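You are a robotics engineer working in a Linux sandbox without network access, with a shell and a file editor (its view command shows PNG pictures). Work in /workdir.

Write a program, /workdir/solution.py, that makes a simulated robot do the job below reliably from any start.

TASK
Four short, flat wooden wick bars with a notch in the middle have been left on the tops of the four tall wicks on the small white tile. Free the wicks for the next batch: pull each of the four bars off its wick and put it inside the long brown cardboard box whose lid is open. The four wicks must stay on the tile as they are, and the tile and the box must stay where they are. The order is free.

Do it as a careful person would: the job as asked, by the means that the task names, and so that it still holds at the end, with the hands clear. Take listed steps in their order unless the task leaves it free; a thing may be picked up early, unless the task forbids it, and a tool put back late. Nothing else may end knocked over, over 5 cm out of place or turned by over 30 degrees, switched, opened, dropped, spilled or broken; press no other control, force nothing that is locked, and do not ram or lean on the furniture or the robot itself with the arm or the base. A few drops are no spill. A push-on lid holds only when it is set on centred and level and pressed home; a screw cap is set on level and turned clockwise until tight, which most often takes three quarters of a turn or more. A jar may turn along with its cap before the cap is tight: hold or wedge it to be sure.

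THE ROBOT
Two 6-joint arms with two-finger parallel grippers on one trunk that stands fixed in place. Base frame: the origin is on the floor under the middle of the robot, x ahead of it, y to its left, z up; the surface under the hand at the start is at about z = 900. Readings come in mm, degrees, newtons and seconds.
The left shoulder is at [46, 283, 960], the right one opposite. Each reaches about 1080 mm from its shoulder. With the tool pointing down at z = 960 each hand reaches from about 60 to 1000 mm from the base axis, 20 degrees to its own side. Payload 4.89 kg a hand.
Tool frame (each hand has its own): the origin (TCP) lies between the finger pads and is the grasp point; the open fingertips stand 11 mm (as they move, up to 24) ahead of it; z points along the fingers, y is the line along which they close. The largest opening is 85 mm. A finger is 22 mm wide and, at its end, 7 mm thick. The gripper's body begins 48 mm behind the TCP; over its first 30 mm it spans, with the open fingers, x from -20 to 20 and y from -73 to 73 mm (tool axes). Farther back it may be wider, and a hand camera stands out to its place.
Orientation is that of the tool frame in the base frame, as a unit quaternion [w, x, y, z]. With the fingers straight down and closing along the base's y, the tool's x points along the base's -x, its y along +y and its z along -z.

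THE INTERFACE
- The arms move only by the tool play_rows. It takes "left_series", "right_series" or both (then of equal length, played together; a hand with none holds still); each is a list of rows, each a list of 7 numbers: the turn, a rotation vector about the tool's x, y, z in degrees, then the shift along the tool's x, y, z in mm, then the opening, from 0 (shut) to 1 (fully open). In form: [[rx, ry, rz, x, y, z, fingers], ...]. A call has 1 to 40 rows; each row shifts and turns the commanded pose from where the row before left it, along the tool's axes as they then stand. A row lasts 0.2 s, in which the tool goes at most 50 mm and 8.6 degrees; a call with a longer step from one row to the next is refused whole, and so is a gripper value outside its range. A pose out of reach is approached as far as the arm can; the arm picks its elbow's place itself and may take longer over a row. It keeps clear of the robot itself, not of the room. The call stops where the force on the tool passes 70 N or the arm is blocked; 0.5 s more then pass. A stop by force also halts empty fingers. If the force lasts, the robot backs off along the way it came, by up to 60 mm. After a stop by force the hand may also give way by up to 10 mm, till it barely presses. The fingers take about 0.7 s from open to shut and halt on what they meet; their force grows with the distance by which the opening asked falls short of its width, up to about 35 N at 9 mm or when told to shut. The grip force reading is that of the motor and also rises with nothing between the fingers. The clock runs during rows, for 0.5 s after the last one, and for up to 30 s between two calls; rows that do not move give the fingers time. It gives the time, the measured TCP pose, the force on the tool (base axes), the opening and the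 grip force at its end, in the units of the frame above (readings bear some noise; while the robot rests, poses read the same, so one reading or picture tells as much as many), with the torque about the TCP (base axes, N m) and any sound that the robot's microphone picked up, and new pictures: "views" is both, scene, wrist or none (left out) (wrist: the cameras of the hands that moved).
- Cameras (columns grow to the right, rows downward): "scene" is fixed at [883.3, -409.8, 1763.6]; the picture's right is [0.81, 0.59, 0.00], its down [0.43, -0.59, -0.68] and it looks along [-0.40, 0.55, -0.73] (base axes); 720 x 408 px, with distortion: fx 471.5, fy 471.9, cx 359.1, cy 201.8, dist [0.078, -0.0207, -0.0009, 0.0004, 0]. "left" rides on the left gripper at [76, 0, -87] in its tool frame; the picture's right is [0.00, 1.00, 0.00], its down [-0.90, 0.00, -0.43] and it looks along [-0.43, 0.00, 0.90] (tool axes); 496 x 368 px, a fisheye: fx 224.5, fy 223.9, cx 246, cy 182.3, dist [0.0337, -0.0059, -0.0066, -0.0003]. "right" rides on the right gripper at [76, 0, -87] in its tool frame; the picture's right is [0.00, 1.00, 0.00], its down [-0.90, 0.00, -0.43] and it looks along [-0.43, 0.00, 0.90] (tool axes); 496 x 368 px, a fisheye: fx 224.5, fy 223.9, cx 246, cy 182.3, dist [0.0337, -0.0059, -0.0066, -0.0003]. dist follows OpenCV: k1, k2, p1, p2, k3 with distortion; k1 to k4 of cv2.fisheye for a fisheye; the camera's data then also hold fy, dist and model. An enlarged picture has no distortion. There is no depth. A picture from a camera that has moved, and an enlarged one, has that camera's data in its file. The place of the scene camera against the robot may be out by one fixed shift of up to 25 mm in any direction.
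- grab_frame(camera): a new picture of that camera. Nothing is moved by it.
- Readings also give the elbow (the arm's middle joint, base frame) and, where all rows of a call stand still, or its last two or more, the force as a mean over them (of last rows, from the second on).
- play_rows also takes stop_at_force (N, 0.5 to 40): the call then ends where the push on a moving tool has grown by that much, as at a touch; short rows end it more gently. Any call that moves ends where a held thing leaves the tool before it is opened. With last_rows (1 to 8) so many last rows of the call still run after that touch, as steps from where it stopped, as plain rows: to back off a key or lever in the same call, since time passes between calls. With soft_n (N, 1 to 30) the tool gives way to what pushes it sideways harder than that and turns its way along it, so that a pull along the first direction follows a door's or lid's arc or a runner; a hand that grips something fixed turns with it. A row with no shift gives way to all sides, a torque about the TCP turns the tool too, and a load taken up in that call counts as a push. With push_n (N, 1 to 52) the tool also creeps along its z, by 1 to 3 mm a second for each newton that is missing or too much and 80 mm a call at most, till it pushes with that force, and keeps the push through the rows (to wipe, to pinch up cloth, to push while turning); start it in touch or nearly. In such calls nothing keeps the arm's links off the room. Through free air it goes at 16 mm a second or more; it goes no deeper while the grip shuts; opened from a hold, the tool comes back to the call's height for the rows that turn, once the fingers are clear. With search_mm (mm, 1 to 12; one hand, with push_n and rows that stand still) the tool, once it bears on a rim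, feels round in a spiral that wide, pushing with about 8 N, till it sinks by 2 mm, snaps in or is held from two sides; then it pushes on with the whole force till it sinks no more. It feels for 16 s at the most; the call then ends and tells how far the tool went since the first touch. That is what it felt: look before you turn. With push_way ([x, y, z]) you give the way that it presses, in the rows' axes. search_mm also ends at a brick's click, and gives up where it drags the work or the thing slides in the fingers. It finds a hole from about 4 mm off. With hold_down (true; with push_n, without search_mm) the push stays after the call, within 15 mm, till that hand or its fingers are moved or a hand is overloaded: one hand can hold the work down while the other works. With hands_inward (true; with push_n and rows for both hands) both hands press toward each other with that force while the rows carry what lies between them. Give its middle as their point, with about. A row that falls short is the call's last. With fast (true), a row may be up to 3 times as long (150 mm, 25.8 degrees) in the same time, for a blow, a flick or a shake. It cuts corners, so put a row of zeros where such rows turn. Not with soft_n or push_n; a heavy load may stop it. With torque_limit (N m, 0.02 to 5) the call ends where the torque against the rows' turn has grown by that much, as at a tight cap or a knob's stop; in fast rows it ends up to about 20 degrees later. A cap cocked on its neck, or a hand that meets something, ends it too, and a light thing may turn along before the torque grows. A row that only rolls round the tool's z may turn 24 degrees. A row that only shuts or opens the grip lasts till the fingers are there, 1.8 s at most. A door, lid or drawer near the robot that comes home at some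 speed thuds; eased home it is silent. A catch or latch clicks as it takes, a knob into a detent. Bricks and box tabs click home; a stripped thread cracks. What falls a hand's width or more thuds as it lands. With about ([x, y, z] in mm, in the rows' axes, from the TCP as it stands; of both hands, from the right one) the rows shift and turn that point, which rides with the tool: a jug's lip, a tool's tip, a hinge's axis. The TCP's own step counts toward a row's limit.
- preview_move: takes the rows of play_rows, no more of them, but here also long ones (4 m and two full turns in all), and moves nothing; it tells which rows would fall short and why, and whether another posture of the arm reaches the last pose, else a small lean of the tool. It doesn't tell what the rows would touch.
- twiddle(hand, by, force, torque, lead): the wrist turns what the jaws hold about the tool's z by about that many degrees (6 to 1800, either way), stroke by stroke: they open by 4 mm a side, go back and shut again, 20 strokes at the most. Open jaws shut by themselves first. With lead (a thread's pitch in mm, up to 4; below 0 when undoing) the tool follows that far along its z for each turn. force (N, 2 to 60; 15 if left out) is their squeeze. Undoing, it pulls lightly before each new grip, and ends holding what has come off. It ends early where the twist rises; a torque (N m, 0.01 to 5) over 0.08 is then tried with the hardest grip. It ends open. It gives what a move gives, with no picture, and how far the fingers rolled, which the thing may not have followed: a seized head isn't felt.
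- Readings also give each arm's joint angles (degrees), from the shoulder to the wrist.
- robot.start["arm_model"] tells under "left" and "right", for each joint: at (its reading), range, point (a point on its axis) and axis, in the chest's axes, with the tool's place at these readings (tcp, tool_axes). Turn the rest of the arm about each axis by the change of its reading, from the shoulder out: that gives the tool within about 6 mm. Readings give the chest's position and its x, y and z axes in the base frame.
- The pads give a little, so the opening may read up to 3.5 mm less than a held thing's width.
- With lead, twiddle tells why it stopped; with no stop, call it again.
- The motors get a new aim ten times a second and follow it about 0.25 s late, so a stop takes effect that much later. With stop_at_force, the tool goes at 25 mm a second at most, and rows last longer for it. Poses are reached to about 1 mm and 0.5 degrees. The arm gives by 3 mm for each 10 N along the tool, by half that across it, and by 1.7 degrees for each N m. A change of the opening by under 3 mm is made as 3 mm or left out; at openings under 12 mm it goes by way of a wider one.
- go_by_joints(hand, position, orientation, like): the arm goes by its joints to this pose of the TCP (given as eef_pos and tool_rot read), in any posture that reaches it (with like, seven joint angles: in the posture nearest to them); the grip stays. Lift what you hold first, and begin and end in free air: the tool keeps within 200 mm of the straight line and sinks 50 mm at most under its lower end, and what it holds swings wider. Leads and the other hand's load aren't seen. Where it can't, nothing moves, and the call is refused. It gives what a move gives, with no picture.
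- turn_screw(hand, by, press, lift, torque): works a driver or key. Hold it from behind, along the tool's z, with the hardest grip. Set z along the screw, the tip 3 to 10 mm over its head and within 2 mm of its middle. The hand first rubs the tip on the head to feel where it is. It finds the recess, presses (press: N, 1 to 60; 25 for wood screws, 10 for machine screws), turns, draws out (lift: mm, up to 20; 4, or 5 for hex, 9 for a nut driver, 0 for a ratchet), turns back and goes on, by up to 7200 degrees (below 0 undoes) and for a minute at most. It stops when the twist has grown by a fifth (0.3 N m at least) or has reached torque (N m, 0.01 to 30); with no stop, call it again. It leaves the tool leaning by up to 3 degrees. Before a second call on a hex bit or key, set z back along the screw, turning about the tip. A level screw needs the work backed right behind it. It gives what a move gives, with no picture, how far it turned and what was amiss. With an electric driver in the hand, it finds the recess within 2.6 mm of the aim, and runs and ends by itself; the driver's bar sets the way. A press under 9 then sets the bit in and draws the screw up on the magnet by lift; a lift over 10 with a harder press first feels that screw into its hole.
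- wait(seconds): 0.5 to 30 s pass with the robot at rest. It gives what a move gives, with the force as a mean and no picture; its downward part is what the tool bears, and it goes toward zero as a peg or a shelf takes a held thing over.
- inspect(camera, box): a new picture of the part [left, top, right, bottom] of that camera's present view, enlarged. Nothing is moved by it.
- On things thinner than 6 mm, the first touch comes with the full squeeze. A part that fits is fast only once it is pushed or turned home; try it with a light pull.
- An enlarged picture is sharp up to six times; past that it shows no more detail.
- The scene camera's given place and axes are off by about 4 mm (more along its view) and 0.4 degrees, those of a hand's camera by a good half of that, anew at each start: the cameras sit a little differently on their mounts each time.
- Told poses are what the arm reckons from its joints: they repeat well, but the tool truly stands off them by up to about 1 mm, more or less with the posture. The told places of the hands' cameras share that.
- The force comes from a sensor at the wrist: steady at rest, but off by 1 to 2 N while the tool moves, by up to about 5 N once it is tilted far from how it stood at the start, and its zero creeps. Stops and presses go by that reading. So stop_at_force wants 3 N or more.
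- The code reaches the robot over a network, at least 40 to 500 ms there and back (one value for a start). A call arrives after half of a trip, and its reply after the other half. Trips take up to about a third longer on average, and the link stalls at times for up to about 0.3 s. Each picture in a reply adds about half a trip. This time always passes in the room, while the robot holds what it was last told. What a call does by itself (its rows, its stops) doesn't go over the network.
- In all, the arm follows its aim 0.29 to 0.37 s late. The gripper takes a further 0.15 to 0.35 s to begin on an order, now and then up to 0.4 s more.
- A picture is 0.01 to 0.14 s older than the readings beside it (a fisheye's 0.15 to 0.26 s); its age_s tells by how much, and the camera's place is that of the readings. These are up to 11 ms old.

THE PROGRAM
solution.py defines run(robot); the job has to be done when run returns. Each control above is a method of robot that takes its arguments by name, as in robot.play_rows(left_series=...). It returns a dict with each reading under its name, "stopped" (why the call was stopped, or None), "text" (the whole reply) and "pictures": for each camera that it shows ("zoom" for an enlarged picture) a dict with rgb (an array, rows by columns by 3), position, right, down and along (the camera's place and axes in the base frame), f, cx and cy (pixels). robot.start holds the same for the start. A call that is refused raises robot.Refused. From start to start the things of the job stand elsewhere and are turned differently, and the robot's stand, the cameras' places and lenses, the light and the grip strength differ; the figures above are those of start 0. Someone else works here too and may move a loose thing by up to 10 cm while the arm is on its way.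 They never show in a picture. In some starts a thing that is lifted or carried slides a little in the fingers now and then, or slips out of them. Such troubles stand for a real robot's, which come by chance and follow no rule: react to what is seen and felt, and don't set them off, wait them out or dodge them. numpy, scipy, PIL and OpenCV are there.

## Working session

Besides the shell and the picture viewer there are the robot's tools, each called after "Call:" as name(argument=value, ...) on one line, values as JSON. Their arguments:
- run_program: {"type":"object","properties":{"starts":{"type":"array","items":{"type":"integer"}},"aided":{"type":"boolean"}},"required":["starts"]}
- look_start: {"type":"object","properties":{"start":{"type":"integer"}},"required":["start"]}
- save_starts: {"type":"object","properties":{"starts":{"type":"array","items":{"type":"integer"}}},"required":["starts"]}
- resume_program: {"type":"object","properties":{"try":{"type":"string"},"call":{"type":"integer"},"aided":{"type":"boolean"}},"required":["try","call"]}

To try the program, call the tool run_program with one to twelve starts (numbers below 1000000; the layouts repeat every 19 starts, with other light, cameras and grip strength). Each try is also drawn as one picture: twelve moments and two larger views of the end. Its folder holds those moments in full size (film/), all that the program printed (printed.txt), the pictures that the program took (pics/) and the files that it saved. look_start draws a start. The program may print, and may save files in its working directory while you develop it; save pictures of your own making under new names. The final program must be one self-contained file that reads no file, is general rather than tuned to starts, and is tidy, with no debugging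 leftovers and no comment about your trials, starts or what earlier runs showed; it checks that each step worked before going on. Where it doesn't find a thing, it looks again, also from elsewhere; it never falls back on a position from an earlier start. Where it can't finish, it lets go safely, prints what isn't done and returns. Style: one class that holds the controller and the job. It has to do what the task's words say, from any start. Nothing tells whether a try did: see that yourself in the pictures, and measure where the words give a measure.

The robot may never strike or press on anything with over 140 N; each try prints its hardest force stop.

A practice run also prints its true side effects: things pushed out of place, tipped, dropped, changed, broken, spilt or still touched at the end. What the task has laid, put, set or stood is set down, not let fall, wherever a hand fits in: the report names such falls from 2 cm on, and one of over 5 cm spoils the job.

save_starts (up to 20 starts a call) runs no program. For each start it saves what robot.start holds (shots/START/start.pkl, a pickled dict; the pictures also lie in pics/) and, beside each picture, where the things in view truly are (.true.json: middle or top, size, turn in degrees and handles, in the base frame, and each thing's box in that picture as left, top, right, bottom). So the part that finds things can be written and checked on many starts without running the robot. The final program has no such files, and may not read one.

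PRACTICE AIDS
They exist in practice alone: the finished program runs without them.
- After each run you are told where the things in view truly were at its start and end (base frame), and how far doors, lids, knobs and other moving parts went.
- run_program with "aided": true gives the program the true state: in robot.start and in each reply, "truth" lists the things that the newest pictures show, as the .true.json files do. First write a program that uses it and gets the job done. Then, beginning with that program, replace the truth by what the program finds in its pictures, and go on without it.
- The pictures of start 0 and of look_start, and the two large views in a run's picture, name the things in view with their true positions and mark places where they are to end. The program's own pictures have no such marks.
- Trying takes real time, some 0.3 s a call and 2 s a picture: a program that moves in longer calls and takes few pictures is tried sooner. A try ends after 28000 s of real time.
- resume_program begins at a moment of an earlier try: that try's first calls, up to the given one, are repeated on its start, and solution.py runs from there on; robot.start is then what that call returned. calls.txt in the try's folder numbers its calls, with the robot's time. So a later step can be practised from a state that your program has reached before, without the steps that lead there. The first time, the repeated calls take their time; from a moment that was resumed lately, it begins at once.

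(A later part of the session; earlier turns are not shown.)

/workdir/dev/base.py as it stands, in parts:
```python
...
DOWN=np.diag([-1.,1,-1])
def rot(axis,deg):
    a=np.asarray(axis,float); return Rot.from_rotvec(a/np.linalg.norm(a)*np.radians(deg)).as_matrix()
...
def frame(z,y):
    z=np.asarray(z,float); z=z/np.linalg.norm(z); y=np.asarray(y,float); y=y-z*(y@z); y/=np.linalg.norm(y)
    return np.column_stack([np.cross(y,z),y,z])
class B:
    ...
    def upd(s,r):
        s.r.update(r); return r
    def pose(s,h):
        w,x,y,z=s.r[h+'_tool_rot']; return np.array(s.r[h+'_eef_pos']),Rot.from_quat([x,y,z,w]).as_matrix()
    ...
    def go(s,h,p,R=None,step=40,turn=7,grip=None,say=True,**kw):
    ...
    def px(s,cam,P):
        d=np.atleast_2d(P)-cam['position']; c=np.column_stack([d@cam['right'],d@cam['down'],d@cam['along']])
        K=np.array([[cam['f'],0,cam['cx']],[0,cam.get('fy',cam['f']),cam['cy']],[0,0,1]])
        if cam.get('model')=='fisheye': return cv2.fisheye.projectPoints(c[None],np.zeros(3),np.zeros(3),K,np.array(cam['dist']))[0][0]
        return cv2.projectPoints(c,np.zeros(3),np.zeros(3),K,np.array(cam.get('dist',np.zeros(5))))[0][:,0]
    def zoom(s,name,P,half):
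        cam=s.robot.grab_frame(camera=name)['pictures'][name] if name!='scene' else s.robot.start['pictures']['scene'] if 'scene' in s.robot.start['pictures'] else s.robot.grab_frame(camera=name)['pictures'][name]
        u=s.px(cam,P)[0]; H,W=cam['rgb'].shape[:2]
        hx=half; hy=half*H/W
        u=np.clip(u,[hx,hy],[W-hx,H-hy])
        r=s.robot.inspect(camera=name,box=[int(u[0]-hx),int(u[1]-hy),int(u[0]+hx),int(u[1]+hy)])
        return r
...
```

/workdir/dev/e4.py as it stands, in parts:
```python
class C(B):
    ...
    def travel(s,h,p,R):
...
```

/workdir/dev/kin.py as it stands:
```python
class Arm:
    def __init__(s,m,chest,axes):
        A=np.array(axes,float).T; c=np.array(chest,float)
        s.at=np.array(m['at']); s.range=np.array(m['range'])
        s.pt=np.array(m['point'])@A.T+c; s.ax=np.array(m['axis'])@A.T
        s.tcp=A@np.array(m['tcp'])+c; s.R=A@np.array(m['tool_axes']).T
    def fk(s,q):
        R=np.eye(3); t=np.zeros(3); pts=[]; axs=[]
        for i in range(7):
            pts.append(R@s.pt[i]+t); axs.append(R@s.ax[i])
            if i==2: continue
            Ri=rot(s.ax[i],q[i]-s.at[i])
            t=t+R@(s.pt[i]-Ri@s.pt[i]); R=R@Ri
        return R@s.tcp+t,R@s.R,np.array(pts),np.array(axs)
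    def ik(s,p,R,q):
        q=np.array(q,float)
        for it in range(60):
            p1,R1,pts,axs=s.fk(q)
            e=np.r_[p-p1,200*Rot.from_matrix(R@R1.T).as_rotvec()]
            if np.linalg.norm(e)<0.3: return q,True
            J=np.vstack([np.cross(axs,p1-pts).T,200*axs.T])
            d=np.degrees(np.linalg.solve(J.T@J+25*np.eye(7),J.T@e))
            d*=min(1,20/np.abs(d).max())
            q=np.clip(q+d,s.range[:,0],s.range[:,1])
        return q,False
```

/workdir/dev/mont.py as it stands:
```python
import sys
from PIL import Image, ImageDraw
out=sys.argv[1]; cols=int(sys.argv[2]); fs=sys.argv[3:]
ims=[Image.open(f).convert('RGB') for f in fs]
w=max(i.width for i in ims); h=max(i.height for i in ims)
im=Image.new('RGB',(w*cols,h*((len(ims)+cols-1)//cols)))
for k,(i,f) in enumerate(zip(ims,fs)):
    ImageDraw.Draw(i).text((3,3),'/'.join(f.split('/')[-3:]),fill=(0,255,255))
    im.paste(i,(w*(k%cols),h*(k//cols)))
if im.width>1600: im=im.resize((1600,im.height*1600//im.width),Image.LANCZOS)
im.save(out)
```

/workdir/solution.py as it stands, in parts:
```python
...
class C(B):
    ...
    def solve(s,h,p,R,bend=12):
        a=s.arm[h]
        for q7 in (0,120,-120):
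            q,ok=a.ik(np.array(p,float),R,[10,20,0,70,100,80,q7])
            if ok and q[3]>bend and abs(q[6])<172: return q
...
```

View /workdir/pics/m1.png

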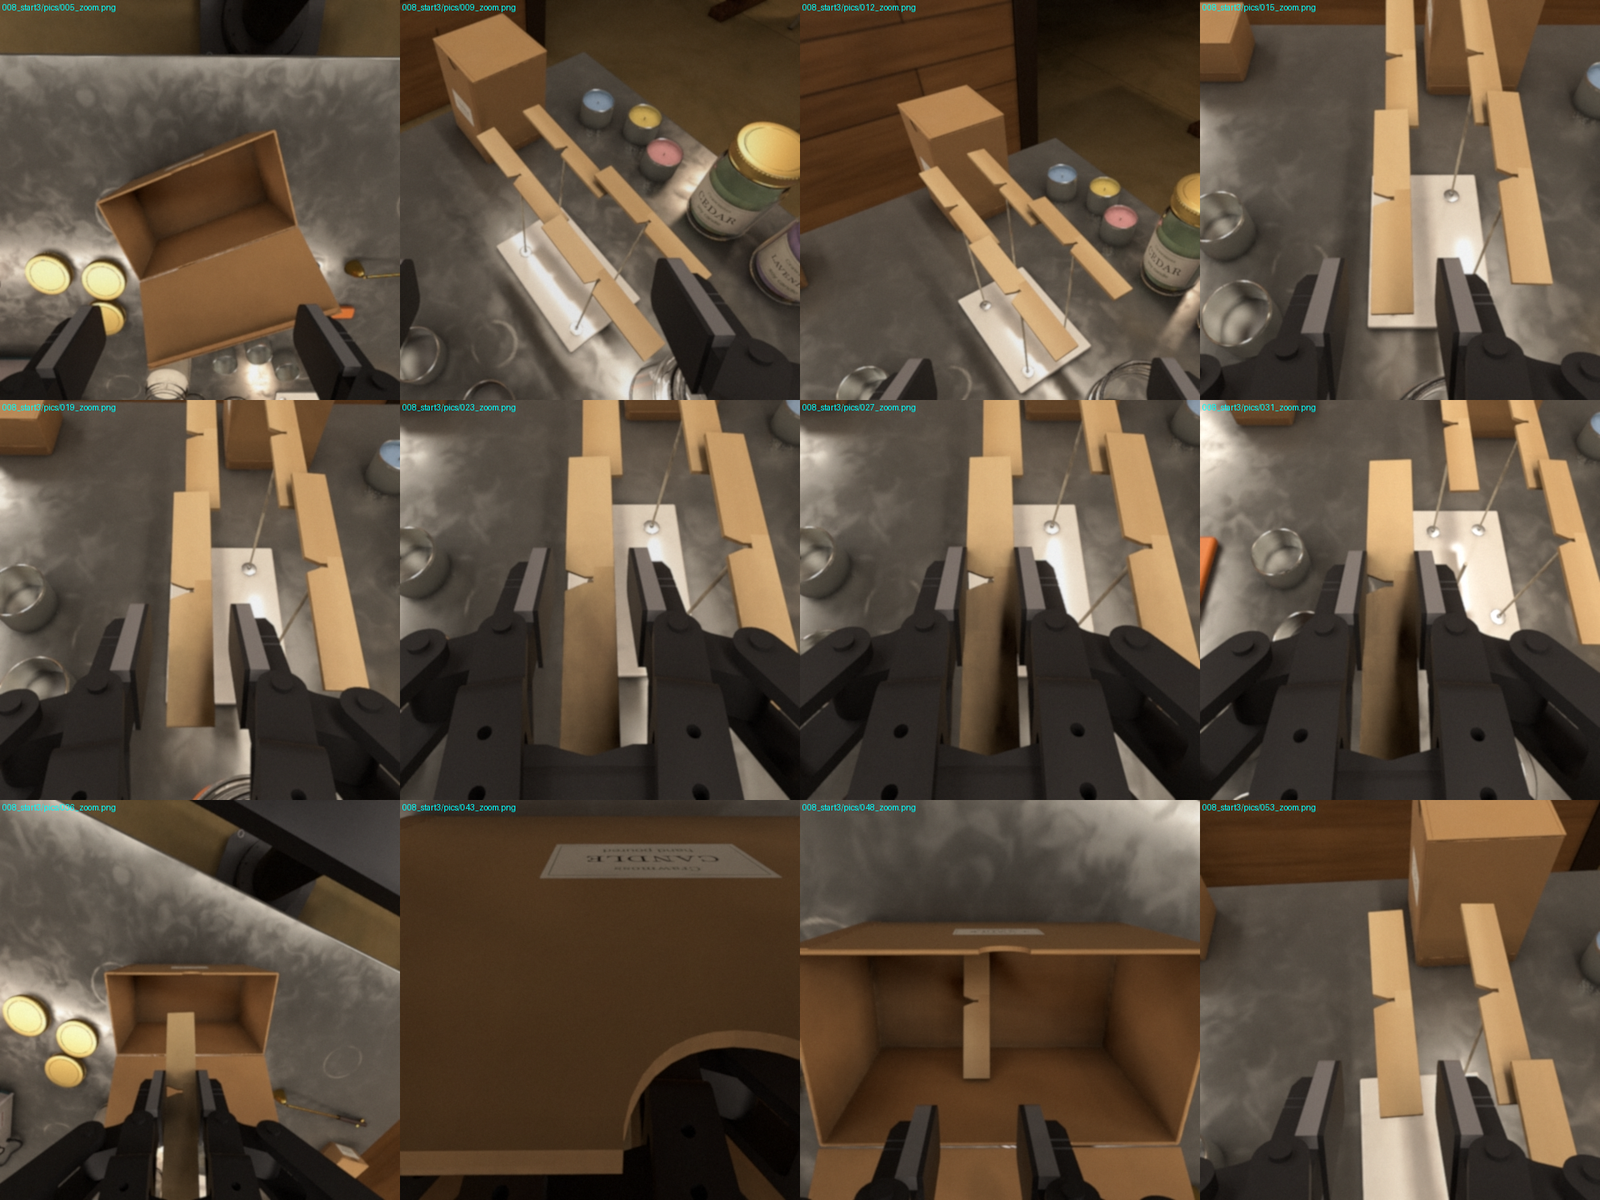

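```bash
cd /workdir; D=runs/008_start3; ls $D/pics/*zoom.png | sed -n '18,24p'; python3 dev/mont.py pics/m1.png 3 $(ls $D/pics/*zoom.png | sed -n '21,23p') $(ls $D/pics/*zoom.png | sed -n '13,15p')
```

```text
runs/008_start3/pics/082_zoom.png
runs/008_start3/pics/086_zoom.png
runs/008_start3/pics/091_zoom.png
runs/008_start3/pics/095_zoom.png
runs/008_start3/pics/099_zoom.png
runs/008_start3/pics/103_zoom.png
runs/008_start3/pics/107_zoom.png
```

View /workdir/pics/m1.png

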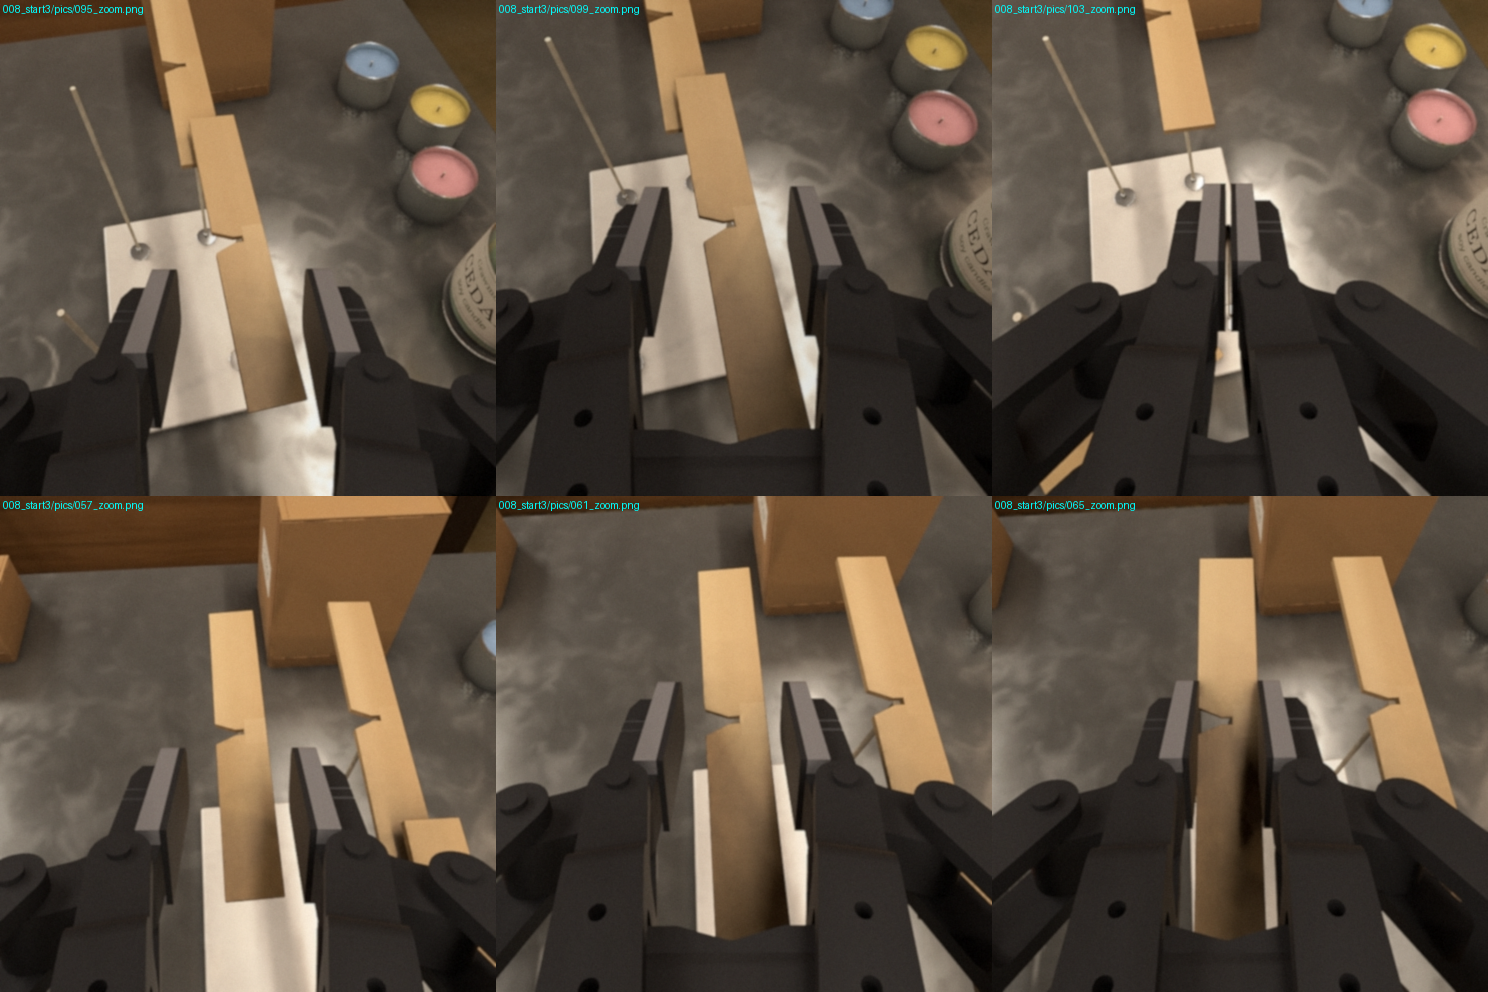

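```bash
cd /workdir; python3 - <<'E'
s=open('dev/e4.py').read()
open('dev/c.py','w').write(s[:s.index('def run')])
E
cat > dev/e5.py <<'E'
def near(r,c):
    out=[]
    for t in r['truth']:
        if ('bar' in t['name'] or t['name']=='tabbed wick') and np.linalg.norm(np.array(t['centre'][:2])-c[:2])<35:
            out.append(f"{t['name'].split()[-1]} {[int(v) for v in t['centre']]} y{t.get('yaw'):.0f} t{t.get('tilt')} {[int(v) for v in t.get('foot_top_z')]}")
    return ' | '.join(out)
def run(robot):
    b=C(robot); T=robot.start['truth']; H='left'
    bars=sorted([np.array(t['centre']) for t in T if t['name']=='wooden wick bar'],key=lambda c:c[0])
    bars=sorted(bars[:2],key=lambda c:c[1])+sorted(bars[2:],key=lambda c:c[1])
    R=frame([0,-1,-1],[-1,0,0])
    for c,(d,off) in zip([bars[1],bars[0],bars[3],bars[2]],[(-1,0),(1,0),(1,30),(-1,-30)]):
        print('== push',d,'at',off)
        b.open[H]=36/85
        p=c+[0,off,0]-R[:,2]*16
        b.travel(H,p+[0,0,50],R)
        b.go(H,p,R,step=10,say=False)
        b.go(H,p+[d*7,0,0],R,step=3,say=False)
        for i in range(10):
            r=b.upd(robot.play_rows(left_series=[[0,0,0,0,-d*(1. if i<7 else 2),0,36/85]]))
            r=robot.inspect(camera=H,box=[196,130,296,230])
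            print(i,round(b.r['left_eef_pos'][0]-d*9-c[0],1),near(r,c))
        b.go(H,p,R,step=3,say=False)
        print('back',near(robot.inspect(camera=H,box=[196,130,296,230]),c))
        b.go(H,p+[0,0,50],R,step=10,say=False)
E
cat dev/base.py dev/kin.py dev/c.py dev/e5.py > solution.py
```

```text
(no output)
```

Call:
run_program(starts=[0], aided=true)

```text
start 0: the program ran to its end; ended at 98 s after 104 calls; force stops 0; side effects: wick tipped; wick was pushed out of place; wick was to be left alone; picture: runs/009_start0/film.png
truly, at the start (base frame, mm): wooden wick bar middle [810.0, 11.0, 1058.0], turned -90.0 degrees; two-jar gift box middle [303.0, 25.0, 969.0], turned -88.0 degrees; wooden wick bar middle [871.0, 24.0, 1058.0], turned -90.0 degrees; wooden wick bar middle [815.0, 117.0, 1058.0], turned -90.0 degrees; wooden wick bar middle [865.0, 119.0, 1058.0], turned -90.0 degrees; two-jar gift box lid middle [384.0, 28.0, 1083.0], turned to 125.0 degrees (shut 0.0, open 125.0); small gift box lid middle [597.0, 325.0, 949.0], turned to -0.0 degrees (shut 0.0, open 125.0); candle snuffer middle [485.0, 210.0, 920.0], turned -90.0 degrees; small gift box middle [600.0, 325.0, 924.0], turned -90.0 degrees; snuffer bell middle [485.0, 90.0, 914.0], turned to 0.2 degrees (shut 0.0, open 85.0); plastic wax spatula middle [575.0, 30.0, 906.0], turned -90.0 degrees; candle tin middle [662.0, 80.0, 918.0], turned -90.0 degrees; lighter button middle [485.0, -58.0, 923.0], slid to -0.0 (shut 0.0, open 4.0); long candle lighter middle [485.0, -91.0, 910.0], turned -90.0 degrees; tabbed wick middle [815.0, 117.0, 982.0], turned -90.0 degrees; tall gift box lid middle [896.0, 315.0, 1039.0], turned to -0.0 degrees (shut 0.0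, open 125.0)
truly, at the end (base frame, mm): wooden wick bar middle [777.0, -41.0, 906.0], turned 55.0 degrees; two-jar gift box middle [303.0, 25.0, 969.0], turned -88.0 degrees; wooden wick bar middle [887.0, 21.0, 909.0], turned -145.0 degrees; wooden wick bar middle [807.0, 121.0, 909.0], turned -117.0 degrees; wooden wick bar middle [882.0, 118.0, 908.0], turned -92.0 degrees; tabbed wick middle [870.0, 25.0, 982.0], turned -90.0 degrees; tabbed wick middle [865.0, 119.0, 982.0], turned -90.0 degrees; tabbed wick middle [816.0, 117.0, 982.0], turned -93.0 degrees; glass jar middle [840.0, -95.0, 964.0], turned -90.0 degrees; gold jar lid middle [1050.0, 20.0, 1023.0], turned -90.0 degrees; tabbed wick middle [855.0, -58.0, 909.0], turned -124.0 degrees; wick tile middle [840.0, 70.0, 903.0], turned -90.0 degrees; cedar jar candle middle [1050.0, 20.0, 964.0], turned -90.0 degrees; two-jar gift box lid middle [384.0, 28.0, 1083.0], turned to 125.0 degrees (shut 0.0, open 125.0); glass jar middle [830.0, -190.0, 964.0], turned -90.0 degrees; lavender jar candle middle [1050.0, -80.0, 964.0], turned -90.0 degrees
truly, parts that move: two-jar gift box lid turns from 0 (shut) to 125 (open) degrees: 125 at the start, 125 to 125 on the way, 125 at the end; small gift box lid turns from 0 (shut) to 125 (open) degrees: -0 at the start, -0 to -0 on the way, -0 at the end; snuffer bell turns from 0 (shut) to 85 (open) degrees: 0.2 at the start, 0.2 to 0.2 on the way, 0.2 at the end; lighter button slides from 0 (shut) to 4 (open) mm: -0 at the start, -0 to -0 on the way, -0 at the end; tall gift box lid turns from 0 (shut) to 125 (open) degrees: -0 at the start, -0 to -0 on the way, -0 at the end
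k [814, 117, 982] y-93 t1 [907, 1057]
9 -11.3 bar [807, 121, 909] y-117 t174 [907, 912] | wick [813, 117, 982] y-93 t2 [907, 1057]
back bar [807, 121, 909] y-117 t174 [907, 912] | wick [815, 117, 982] y-93 t0 [907, 1057]
== push 1 at 0
0 -0.5 bar [810, 11, 1058] y-90 t5 [1052, 1064] | wick [810, 11, 982] y-90 t0 [907, 1057]
1 0.4 bar [810, 11, 1058] y-90 t5 [1052, 1065] | wick [810, 11, 982] y-90 t0 [907, 1057]
2 1.1 
3 1.9 
4 3.2 
5 4.3 
6 5.3 
7 7.4 
8 9.7 
9 10.8 
back 
== push 1 at 30
0 -0.5 bar [865, 119, 1058] y-90 t5 [1052, 1064] | wick [865, 119, 982] y-90 t0 [907, 1057]
1 0.1 bar [865, 119, 1058] y-91 t6 [1052, 1064] | wick [865, 119, 982] y-90 t0 [907, 1057]
2 1.0 bar [865, 119, 1058] y-92 t8 [1052, 1064] | wick [865, 119, 982] y-90 t0 [907, 1057]
3 2.2 bar [866, 119, 1058] y-95 t12 [1051, 1065] | wick [865, 119, 982] y-90 t0 [907, 1057]
4 3.5 bar [882, 118, 908] y-92 t180 [907, 910] | wick [865, 119, 982] y-90 t0 [907, 1057]
5 4.5 bar [882, 118, 908] y-92 t180 [907, 910] | wick [865, 119, 982] y-90 t0 [907, 1057]
6 5.8 bar [882, 118, 908] y-92 t180 [907, 910] | wick [865, 119, 982] y-90 t0 [907, 1057]
7 7.3 bar [882, 118, 908] y-92 t180 [907, 910] | wick [865, 119, 982] y-90 t0 [907, 1057]
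8 9.7 bar [882, 118, 908] y-92 t180 [907, 910] | wick [865, 119, 982] y-90 t0 [907, 1057]
9 11.7 bar [882, 118, 908] y-92 t180 [907, 910] | wick [865, 119, 982] y-90 t0 [907, 1057]
back bar [882, 118, 908] y-92 t180 [907, 910] | wick [865, 119, 982] y-90 t0 [907, 1057]
== push -1 at -30
0 1.3 bar [871, 24, 1058] y-90 t7 [1051, 1065] | wick [870, 25, 982] y-90 t0 [907, 1057]
1 0.5 bar [871, 24, 1058] y-90 t7 [1051, 1065] | wick [870, 25, 982] y-90 t0 [907, 1057]
2 -0.9 bar [871, 24, 1058] y-92 t10 [1049, 1068] | wick [870, 25, 982] y-90 t0 [907, 1057]
3 -2.5 bar [871, 22, 1057] y-106 t47 [1016, 1098] | wick [870, 25, 982] y-90 t0 [907, 1057]
4 -2.4 bar [871, 22, 1057] y-107 t47 [1016, 1098] | wick [870, 25, 982] y-90 t0 [907, 1057]
5 -3.8 bar [884, 13, 921] y-115 t131 [911, 930] | wick [870, 25, 982] y-90 t0 [907, 1057]
6 -4.7 bar [887, 21, 909] y-145 t174 [902, 915] | wick [870, 25, 982] y-90 t0 [907, 1057]
7 -6.9 bar [887, 21, 909] y-145 t174 [902, 916] | wick [870, 25, 982] y-90 t0 [907, 1057]
8 -8.1 bar [887, 21, 909] y-145 t174 [902, 916] | wick [870, 25, 982] y-90 t0 [907, 1057]
9 -10.3 bar [887, 21, 909] y-145 t174 [902, 916] | wick [870, 25, 982] y-90 t0 [907, 1057]
back bar [887, 21, 909] y-145 t174 [902, 916] | wick [870, 25, 982] y-90 t0 [907, 1057]
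```

```bash
cd /workdir; D=$(ls -d runs/* | tail -1); cat $D/printed.txt | head -20; python3 dev/mont.py pics/m1.png 6 $(ls $D/pics/*zoom.png | sed -n '1p;4p;6p;8p;10p;11p;12p;15p;17p;19p;21p;22p;23p;26p;28p;30p;32p;33p;34p;37p;39p;41p;43p;44p')
```

```text
== push -1 at 0
0 1.6 bar [815, 117, 1058] y-90 t4 [1053, 1064] | wick [815, 117, 982] y-90 t0 [907, 1057]
1 0.1 bar [815, 117, 1058] y-90 t5 [1052, 1064] | wick [815, 117, 982] y-90 t0 [907, 1057]
2 -1.0 bar [814, 116, 1058] y-90 t9 [1051, 1065] | wick [815, 117, 982] y-90 t0 [907, 1057]
3 -2.0 bar [809, 116, 990] y-87 t125 [973, 1006] | wick [815, 117, 982] y-90 t0 [907, 1057]
4 -3.3 bar [807, 121, 909] y-117 t174 [907, 912] | wick [816, 117, 982] y-93 t0 [907, 1057]
5 -4.1 bar [807, 121, 909] y-117 t174 [907, 912] | wick [816, 117, 982] y-93 t0 [907, 1057]
6 -5.3 bar [807, 121, 909] y-117 t174 [907, 912] | wick [816, 117, 982] y-93 t0 [907, 1057]
7 -6.5 bar [807, 121, 909] y-117 t174 [907, 912] | wick [815, 117, 982] y-93 t0 [907, 1057]
8 -9.1 bar [807, 121, 909] y-117 t174 [907, 912] | wick [814, 117, 982] y-93 t1 [907, 1057]
9 -11.3 bar [807, 121, 909] y-117 t174 [907, 912] | wick [813, 117, 982] y-93 t2 [907, 1057]
back bar [807, 121, 909] y-117 t174 [907, 912] | wick [815, 117, 982] y-93 t0 [907, 1057]
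== push 1 at 0
0 -0.5 bar [810, 11, 1058] y-90 t5 [1052, 1064] | wick [810, 11, 982] y-90 t0 [907, 1057]
1 0.4 bar [810, 11, 1058] y-90 t5 [1052, 1065] | wick [810, 11, 982] y-90 t0 [907, 1057]
2 1.1 
3 1.9 
4 3.2 
5 4.3 
6 5.3 
```

View /workdir/pics/m1.png

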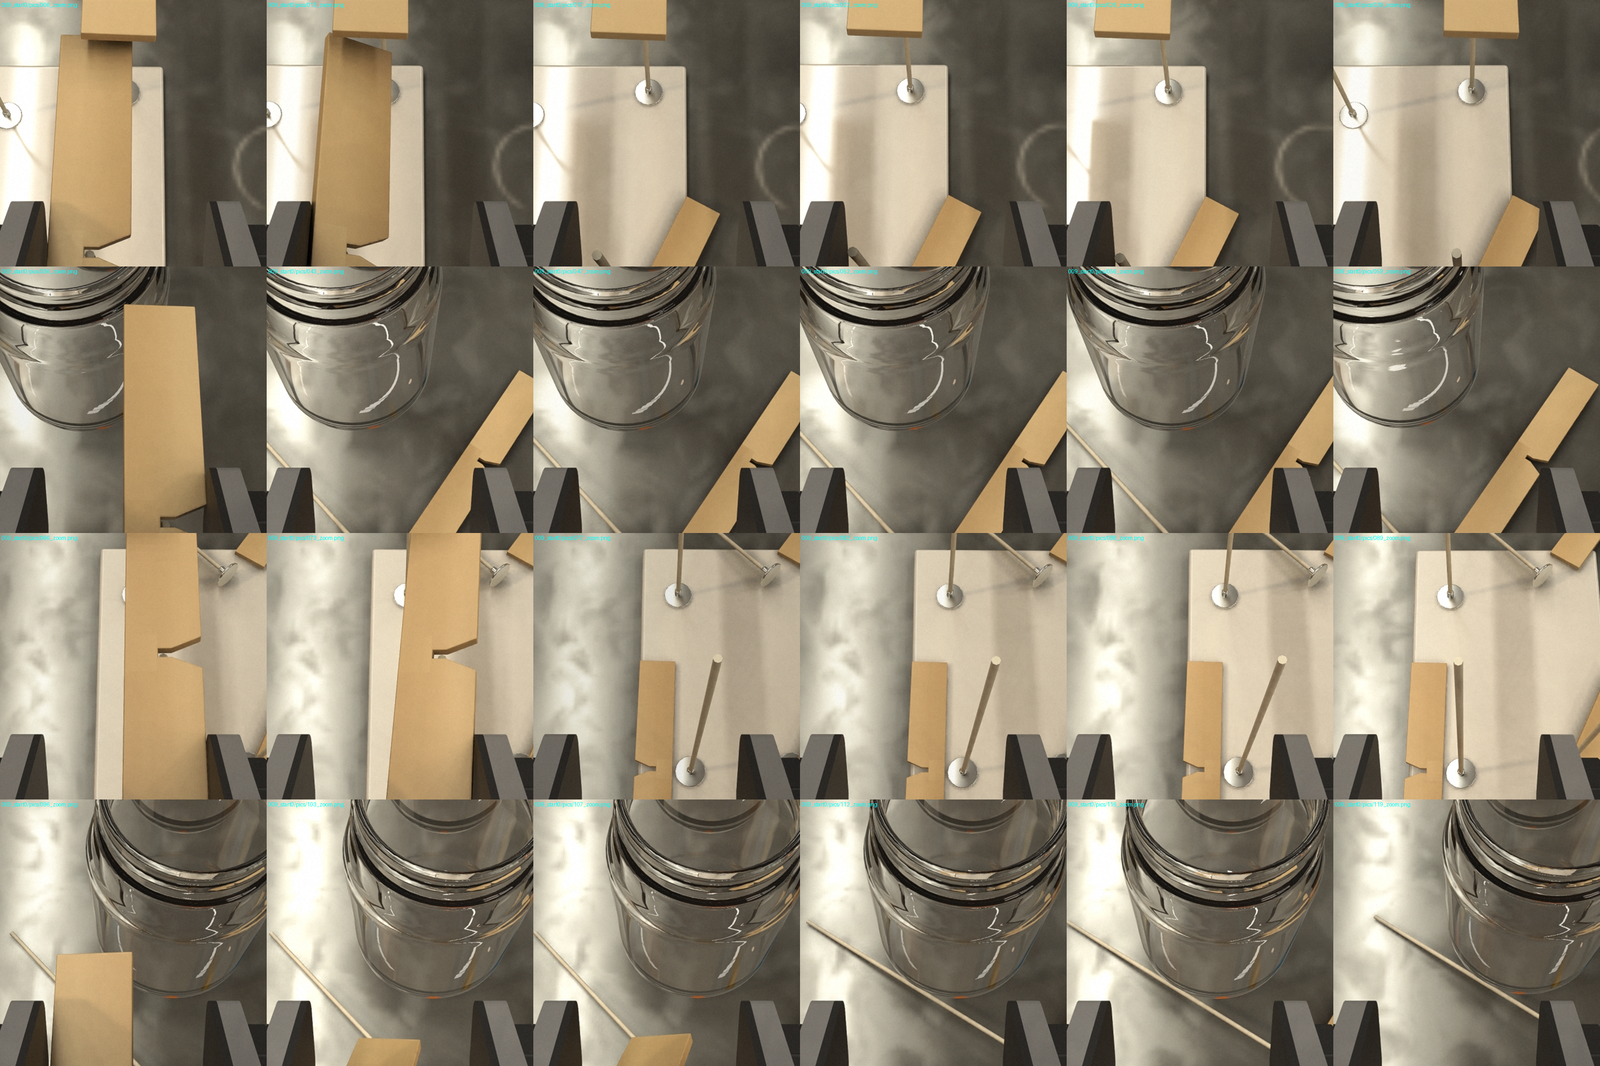

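```bash
cd /workdir; cat > dev/col.py <<'E'
exec(open('dev/base.py').read())
import json
b=B.__new__(B)
def at(cam,P):
    u=b.px(cam,np.array(P,float))[0]; H,W=cam['rgb'].shape[:2]
    if not(2<u[0]<W-2 and 2<u[1]<H-2): return None
    return np.median(cam['rgb'][int(u[1])-1:int(u[1])+2,int(u[0])-1:int(u[0])+2].reshape(-1,3),0)
def ch(c,w):
    if c is None: return '      -        '
    c=c/w; return f'{c[0]:3.0f} {c[1]/c[0]:.2f} {c[2]/c[0]:.2f}'
for i in range(19):
    s=pickle.load(open(f'shots/{i}/start.pkl','rb')); T=json.load(open(f'shots/{i}/pics/000_scene.true.json'))['things']
    bar=[t for t in T if 'bar' in t['name']][0]; box=[t for t in T if t['name']=='two-jar gift box'][0]; lid=[t for t in T if t['name']=='two-jar gift box lid'][0]
    o=[]
    for n in ('scene','right'):
        cam=s['pictures'][n]; a=cam['rgb'].reshape(-1,3).astype(float)
        sat=(a.max(1)-a.min(1))/(a.max(1)+1); m=(sat<0.3)&(a.max(1)>60)&(a.max(1)<235)
        w=np.median(a[m]/a[m].mean(1,keepdims=True),0)
        o.append(f'{np.round(w,2)} '+' | '.join(ch(at(cam,P),w) for P in ([np.array(bar['centre'])+[0,25,0]] if n=='scene' else [])+[[*box['centre'][:2],1038],lid['centre']]))
    print(i,' || '.join(o))
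E
python3 dev/col.py; python3 -c "
import json,glob
from PIL import Image
for f in sorted(glob.glob('runs/008_start3/pics/*zoom.json'))[:8]+sorted(glob.glob('runs/009_start0/pics/*zoom.json'))[:1]: print(json.load(open(f)),Image.open(f[:-4]+'png').size)
a=Image.open('runs/008_start3/pics/099_zoom.png').crop((90,150,390,350)).resize((1200,800),Image.BICUBIC)
b=Image.open('runs/006_start0/pics/008_zoom.png'); print(b.size); b=b.crop((0,120,496,400)).resize((1200,677),Image.BICUBIC)
im=Image.new('RGB',(1200,1477)); im.paste(a,(0,0)); im.paste(b,(0,800)); im.save('pics/m1.png')"
```

```text
0 [1.1  1.04 0.86] 200 0.91 0.72 |  95 0.69 0.43 | 116 0.79 0.56 || [1.08 1.01 0.91] 104 0.72 0.50 | 173 0.78 0.53
1 [1.07 1.02 0.91]  62 1.00 0.98 |  54 0.67 0.36 | 109 0.75 0.51 || [1.08 1.02 0.9 ]  83 0.76 0.51 | 163 0.80 0.55
2 [1.05 1.03 0.92] 188 0.88 0.70 |  69 0.69 0.43 | 124 0.77 0.55 || [1.07 1.02 0.92]  79 0.69 0.42 | 140 0.78 0.55
3 [1.11 1.01 0.88] 220 0.94 0.77 |  92 0.70 0.43 | 152 0.80 0.57 || [1.11 1.01 0.89]  79 0.73 0.47 | 130 0.78 0.54
4 [1.08 1.01 0.91] 195 0.90 0.74 |  83 0.67 0.37 | 130 0.78 0.53 || [1.09 1.01 0.9 ]  93 0.75 0.53 | 149 0.79 0.54
5 [0.99 1.   1.01] 207 0.88 0.69 | 119 0.71 0.48 | 146 0.78 0.55 || [1.01 1.   0.99]  93 0.68 0.43 | 151 0.77 0.54
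6 [1.08 0.99 0.93]  72 0.97 0.96 |  75 0.67 0.39 | 125 0.78 0.54 || [1.   1.02 0.97]  78 0.73 0.42 | 158 0.78 0.55
7 [1.06 1.   0.93] 185 0.91 0.77 | 141 0.80 0.61 |  96 0.76 0.53 || [1.03 1.01 0.95]  99 0.74 0.51 | 144 0.78 0.55
8 [1.09 1.01 0.9 ] 199 0.88 0.69 |  91 0.71 0.46 | 145 0.78 0.55 || [1.09 1.02 0.89] 135 0.76 0.52 | 163 0.79 0.55
9 [1.06 1.01 0.93] 193 0.90 0.73 |  67 0.66 0.35 | 135 0.78 0.53 || [1.09 1.   0.91] 135 0.76 0.51 | 182 0.79 0.54
10 [1.07 1.05 0.88] 102 0.91 0.72 |  81 0.71 0.43 | 119 0.76 0.51 || [1.08 1.03 0.89]  74 0.71 0.42 | 130 0.76 0.52
11 [1.11 1.01 0.88]  70 0.91 0.78 |  77 0.72 0.44 | 100 0.77 0.52 || [1.08 1.02 0.9 ]  79 0.71 0.44 | 133 0.79 0.57
12 [1.03 1.01 0.96] 219 0.92 0.77 |  94 0.70 0.47 | 122 0.77 0.56 || [1.05 1.01 0.95]  84 0.74 0.51 | 121 0.76 0.51
13 [1.07 1.02 0.91] 238 0.93 0.75 | 108 0.68 0.38 |  72 0.72 0.44 || [1.06 1.02 0.92]  47 0.60 0.25 | 156 0.79 0.54
14 [1.06 1.01 0.92] 193 0.89 0.73 |  98 0.69 0.42 | 130 0.76 0.53 || [1.12 1.02 0.86] 115 0.73 0.48 | 173 0.79 0.54
15 [1.12 1.01 0.87] 166 0.93 0.77 |  49 0.67 0.35 | 105 0.76 0.50 || [1.1  1.02 0.89]  92 0.71 0.44 | 125 0.76 0.50
16 [1.13 1.01 0.86]  72 0.98 0.92 |  39 0.66 0.30 | 169 0.81 0.56 || [1.11 1.01 0.88] 110 0.71 0.44 | 193 0.82 0.58
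17 [1.12 1.   0.88]  84 0.98 0.95 |  78 0.70 0.42 | 131 0.79 0.56 || [1.07 1.01 0.92]  78 0.73 0.49 | 137 0.80 0.55
18 [1.05 1.   0.94] 206 0.98 0.95 |  59 0.73 0.49 |  67 0.86 0.72 || [1.07 1.   0.93]  73 0.72 0.47 | 149 0.79 0.57
{'position': [380.4, -224.8, 1318.1], 'right': [-0.001, 1.0, 0.0007], 'down': [0.9025, 0.0006, 0.4305], 'along': [0.4306, 0.0012, -0.9025], 'f': 332.2, 'cx': 250.3, 'cy': 330.4, 'age_s': 0.216} (496, 496)
{'position': [830.0, -78.5, 1278.9], 'right': [0.8203, -0.5719, -0.0036], 'down': [-0.49, -0.6997, -0.5199], 'along': [0.2948, 0.4283, -0.8542], 'f': 410.4, 'cx': 171.4, 'cy': 262.2, 'age_s': 0.219} (496, 496)
{'position': [849.6, -148.5, 1229.8], 'right': [0.8155, -0.5788, 0.0023], 'down': [-0.491, -0.6939, -0.5267], 'along': [0.3064, 0.4283, -0.8501], 'f': 372.1, 'cx': 303.1, 'cy': 391.2, 'age_s': 0.242} (496, 496)
{'position': [907.9, -147.8, 1220.8], 'right': [1.0, -0.0039, -0.003], 'down': [-0.0049, -0.8566, -0.516], 'along': [-0.0005, 0.516, -0.8566], 'f': 498.1, 'cx': 242.2, 'cy': 277.8, 'age_s': 0.231} (496, 496)
{'position': [907.7, -114.5, 1198.9], 'right': [1.0, 0.0044, 0.0017], 'down': [0.0047, -0.8507, -0.5256], 'along': [-0.0008, 0.5256, -0.8507], 'f': 440.5, 'cx': 239.8, 'cy': 215.4, 'age_s': 0.213} (496, 496)
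{'position': [908.3, -83.7, 1179.7], 'right': [1.0, -0.0043, -0.004], 'down': [-0.0058, -0.8568, -0.5155], 'along': [-0.0011, 0.5155, -0.8568], 'f': 419.9, 'cx': 239.8, 'cy': 147.6, 'age_s': 0.232} (496, 496)
{'position': [908.1, -83.6, 1179.6], 'right': [1.0, -0.0025, -0.0031], 'down': [-0.0038, -0.8569, -0.5155], 'along': [-0.0013, 0.5155, -0.8569], 'f': 419.9, 'cx': 239.8, 'cy': 147.6, 'age_s': 0.236} (496, 496)
{'position': [866.3, -115.1, 1228.9], 'right': [1.0, -0.0041, 0.0038], 'down': [-0.0015, -0.854, -0.5203], 'along': [0.0053, 0.5203, -0.854], 'f': 421.5, 'cx': 239.8, 'cy': 152.3, 'age_s': 0.233} (496, 496)
{'position': [808.0, 135.7, 1185.5], 'right': [-1.0, -0.0066, -0.0013], 'down': [-0.0057, 0.9437, -0.3309], 'along': [0.0034, -0.3309, -0.9437], 'f': 1077.6, 'cx': 247.8, 'cy': 259.8, 'age_s': 0.226} (496, 496)
(496, 496)
```

View /workdir/pics/m1.png

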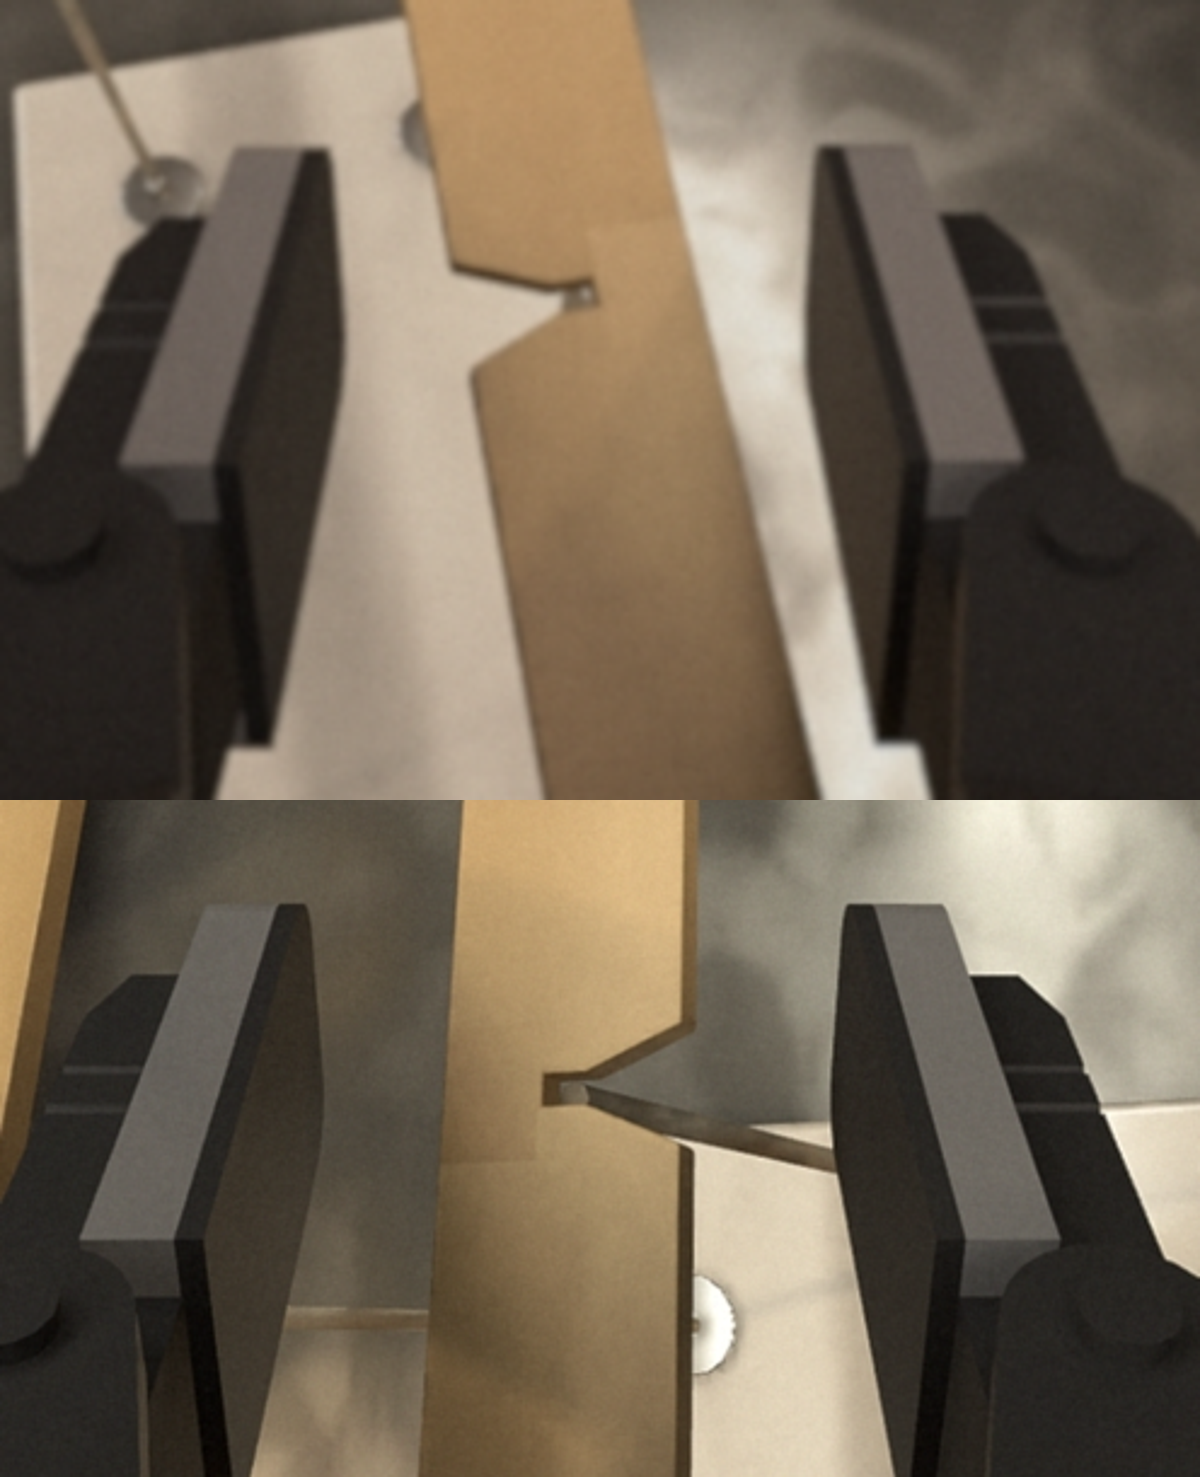

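```bash
cd /workdir; cat > dev/e6.py <<'E'
def run(robot):
    b=C(robot); T=robot.start['truth']; H='left'
    bars=sorted([np.array(t['centre']) for t in T if t['name']=='wooden wick bar'],key=lambda c:c[0])
    bars=sorted(bars[:2],key=lambda c:c[1])+sorted(bars[2:],key=lambda c:c[1])
    bc=np.array([t for t in T if t['name']=='two-jar gift box'][0]['centre'])
    mid=np.mean(bars,0); meta=[]
    def snap(tag,box=None,cam=H):
        w=b.upd(robot.wait(seconds=0.5))
        r=robot.inspect(camera=cam,box=box) if box else robot.grab_frame(camera=cam)
        meta.append(dict(tag=tag,pic=r['pictures']['zoom' if box else cam],state={k:v for k,v in b.r.items() if k not in('pictures','truth','arm_model')}))
    b.travel('right',[330,-480,1330],DOWN)
    u=b.px(robot.start['pictures']['scene'],mid)[0]; u=np.clip(u,[90,70],[630,338])
    snap('scene',[int(u[0]-90),int(u[1]-70),int(u[0]+90),int(u[1]+70)],'scene')
    b.travel(H,[380,40,1300],DOWN); snap('survey')
    p=np.array([*bc[:2],1190])
    b.travel(H,p,DOWN); snap('box',[106,0,386,280])
    def lean(beta,yaw): return rot(Z,yaw)@frame([0,-np.sin(np.radians(beta)),-np.cos(np.radians(beta))],[-1,0,0])
    for yaw in range(20,91,10):
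        R=lean(42,yaw); p=mid-R@[17,0,125]
        if b.solve(H,p,R,20) is not None: break
    b.travel(H,p,R); snap('over',[116,20,376,280]); snap('pads',[126,160,366,330])
    c=bars[0]
    for yaw in range(0,40,2):
        R=lean(47,yaw); p=c-R[:,2]*13
        if b.solve(H,p+[0,0,12],R) is not None: break
    b.open[H]=42/85
    b.travel(H,p-R@[0,-40,75],R); snap('A',[136,80,356,300])
    b.go(H,p-R[:,2]*35,R,say=False); snap('B',[136,100,356,320])
    b.go(H,p,R,step=8,say=False); snap('C',[136,110,356,330])
    out=[]
    for i in range(6):
        p1,R1=b.pose(H); e=R1.T@(p-p1); out.append(np.round(e,2).tolist())
        b.upd(robot.play_rows(left_series=[[0,0,0,*map(float,e*0.8),42/85]]+[[0,0,0,0,0,0,42/85]]*2))
    print(out)
    out=[]
    for i in range(3):
        b.upd(robot.play_rows(left_series=[[0,0,0,0,0,0,42/85]]*2)); p1,R1=b.pose(H); out.append(np.round(R1.T@(p-p1),2).tolist())
    print(out, np.round(b.arm[H].fk(b.r[H+'_joint angles'])[0]-p1,1))
    b.go(H,p-R[:,2]*75,R,step=10,say=False)
    pickle.dump(dict(meta=meta,start=robot.start),open('data.pkl','wb'))
E
cat dev/base.py dev/kin.py dev/c.py dev/e6.py > solution.py
```

```text
(no output)
```

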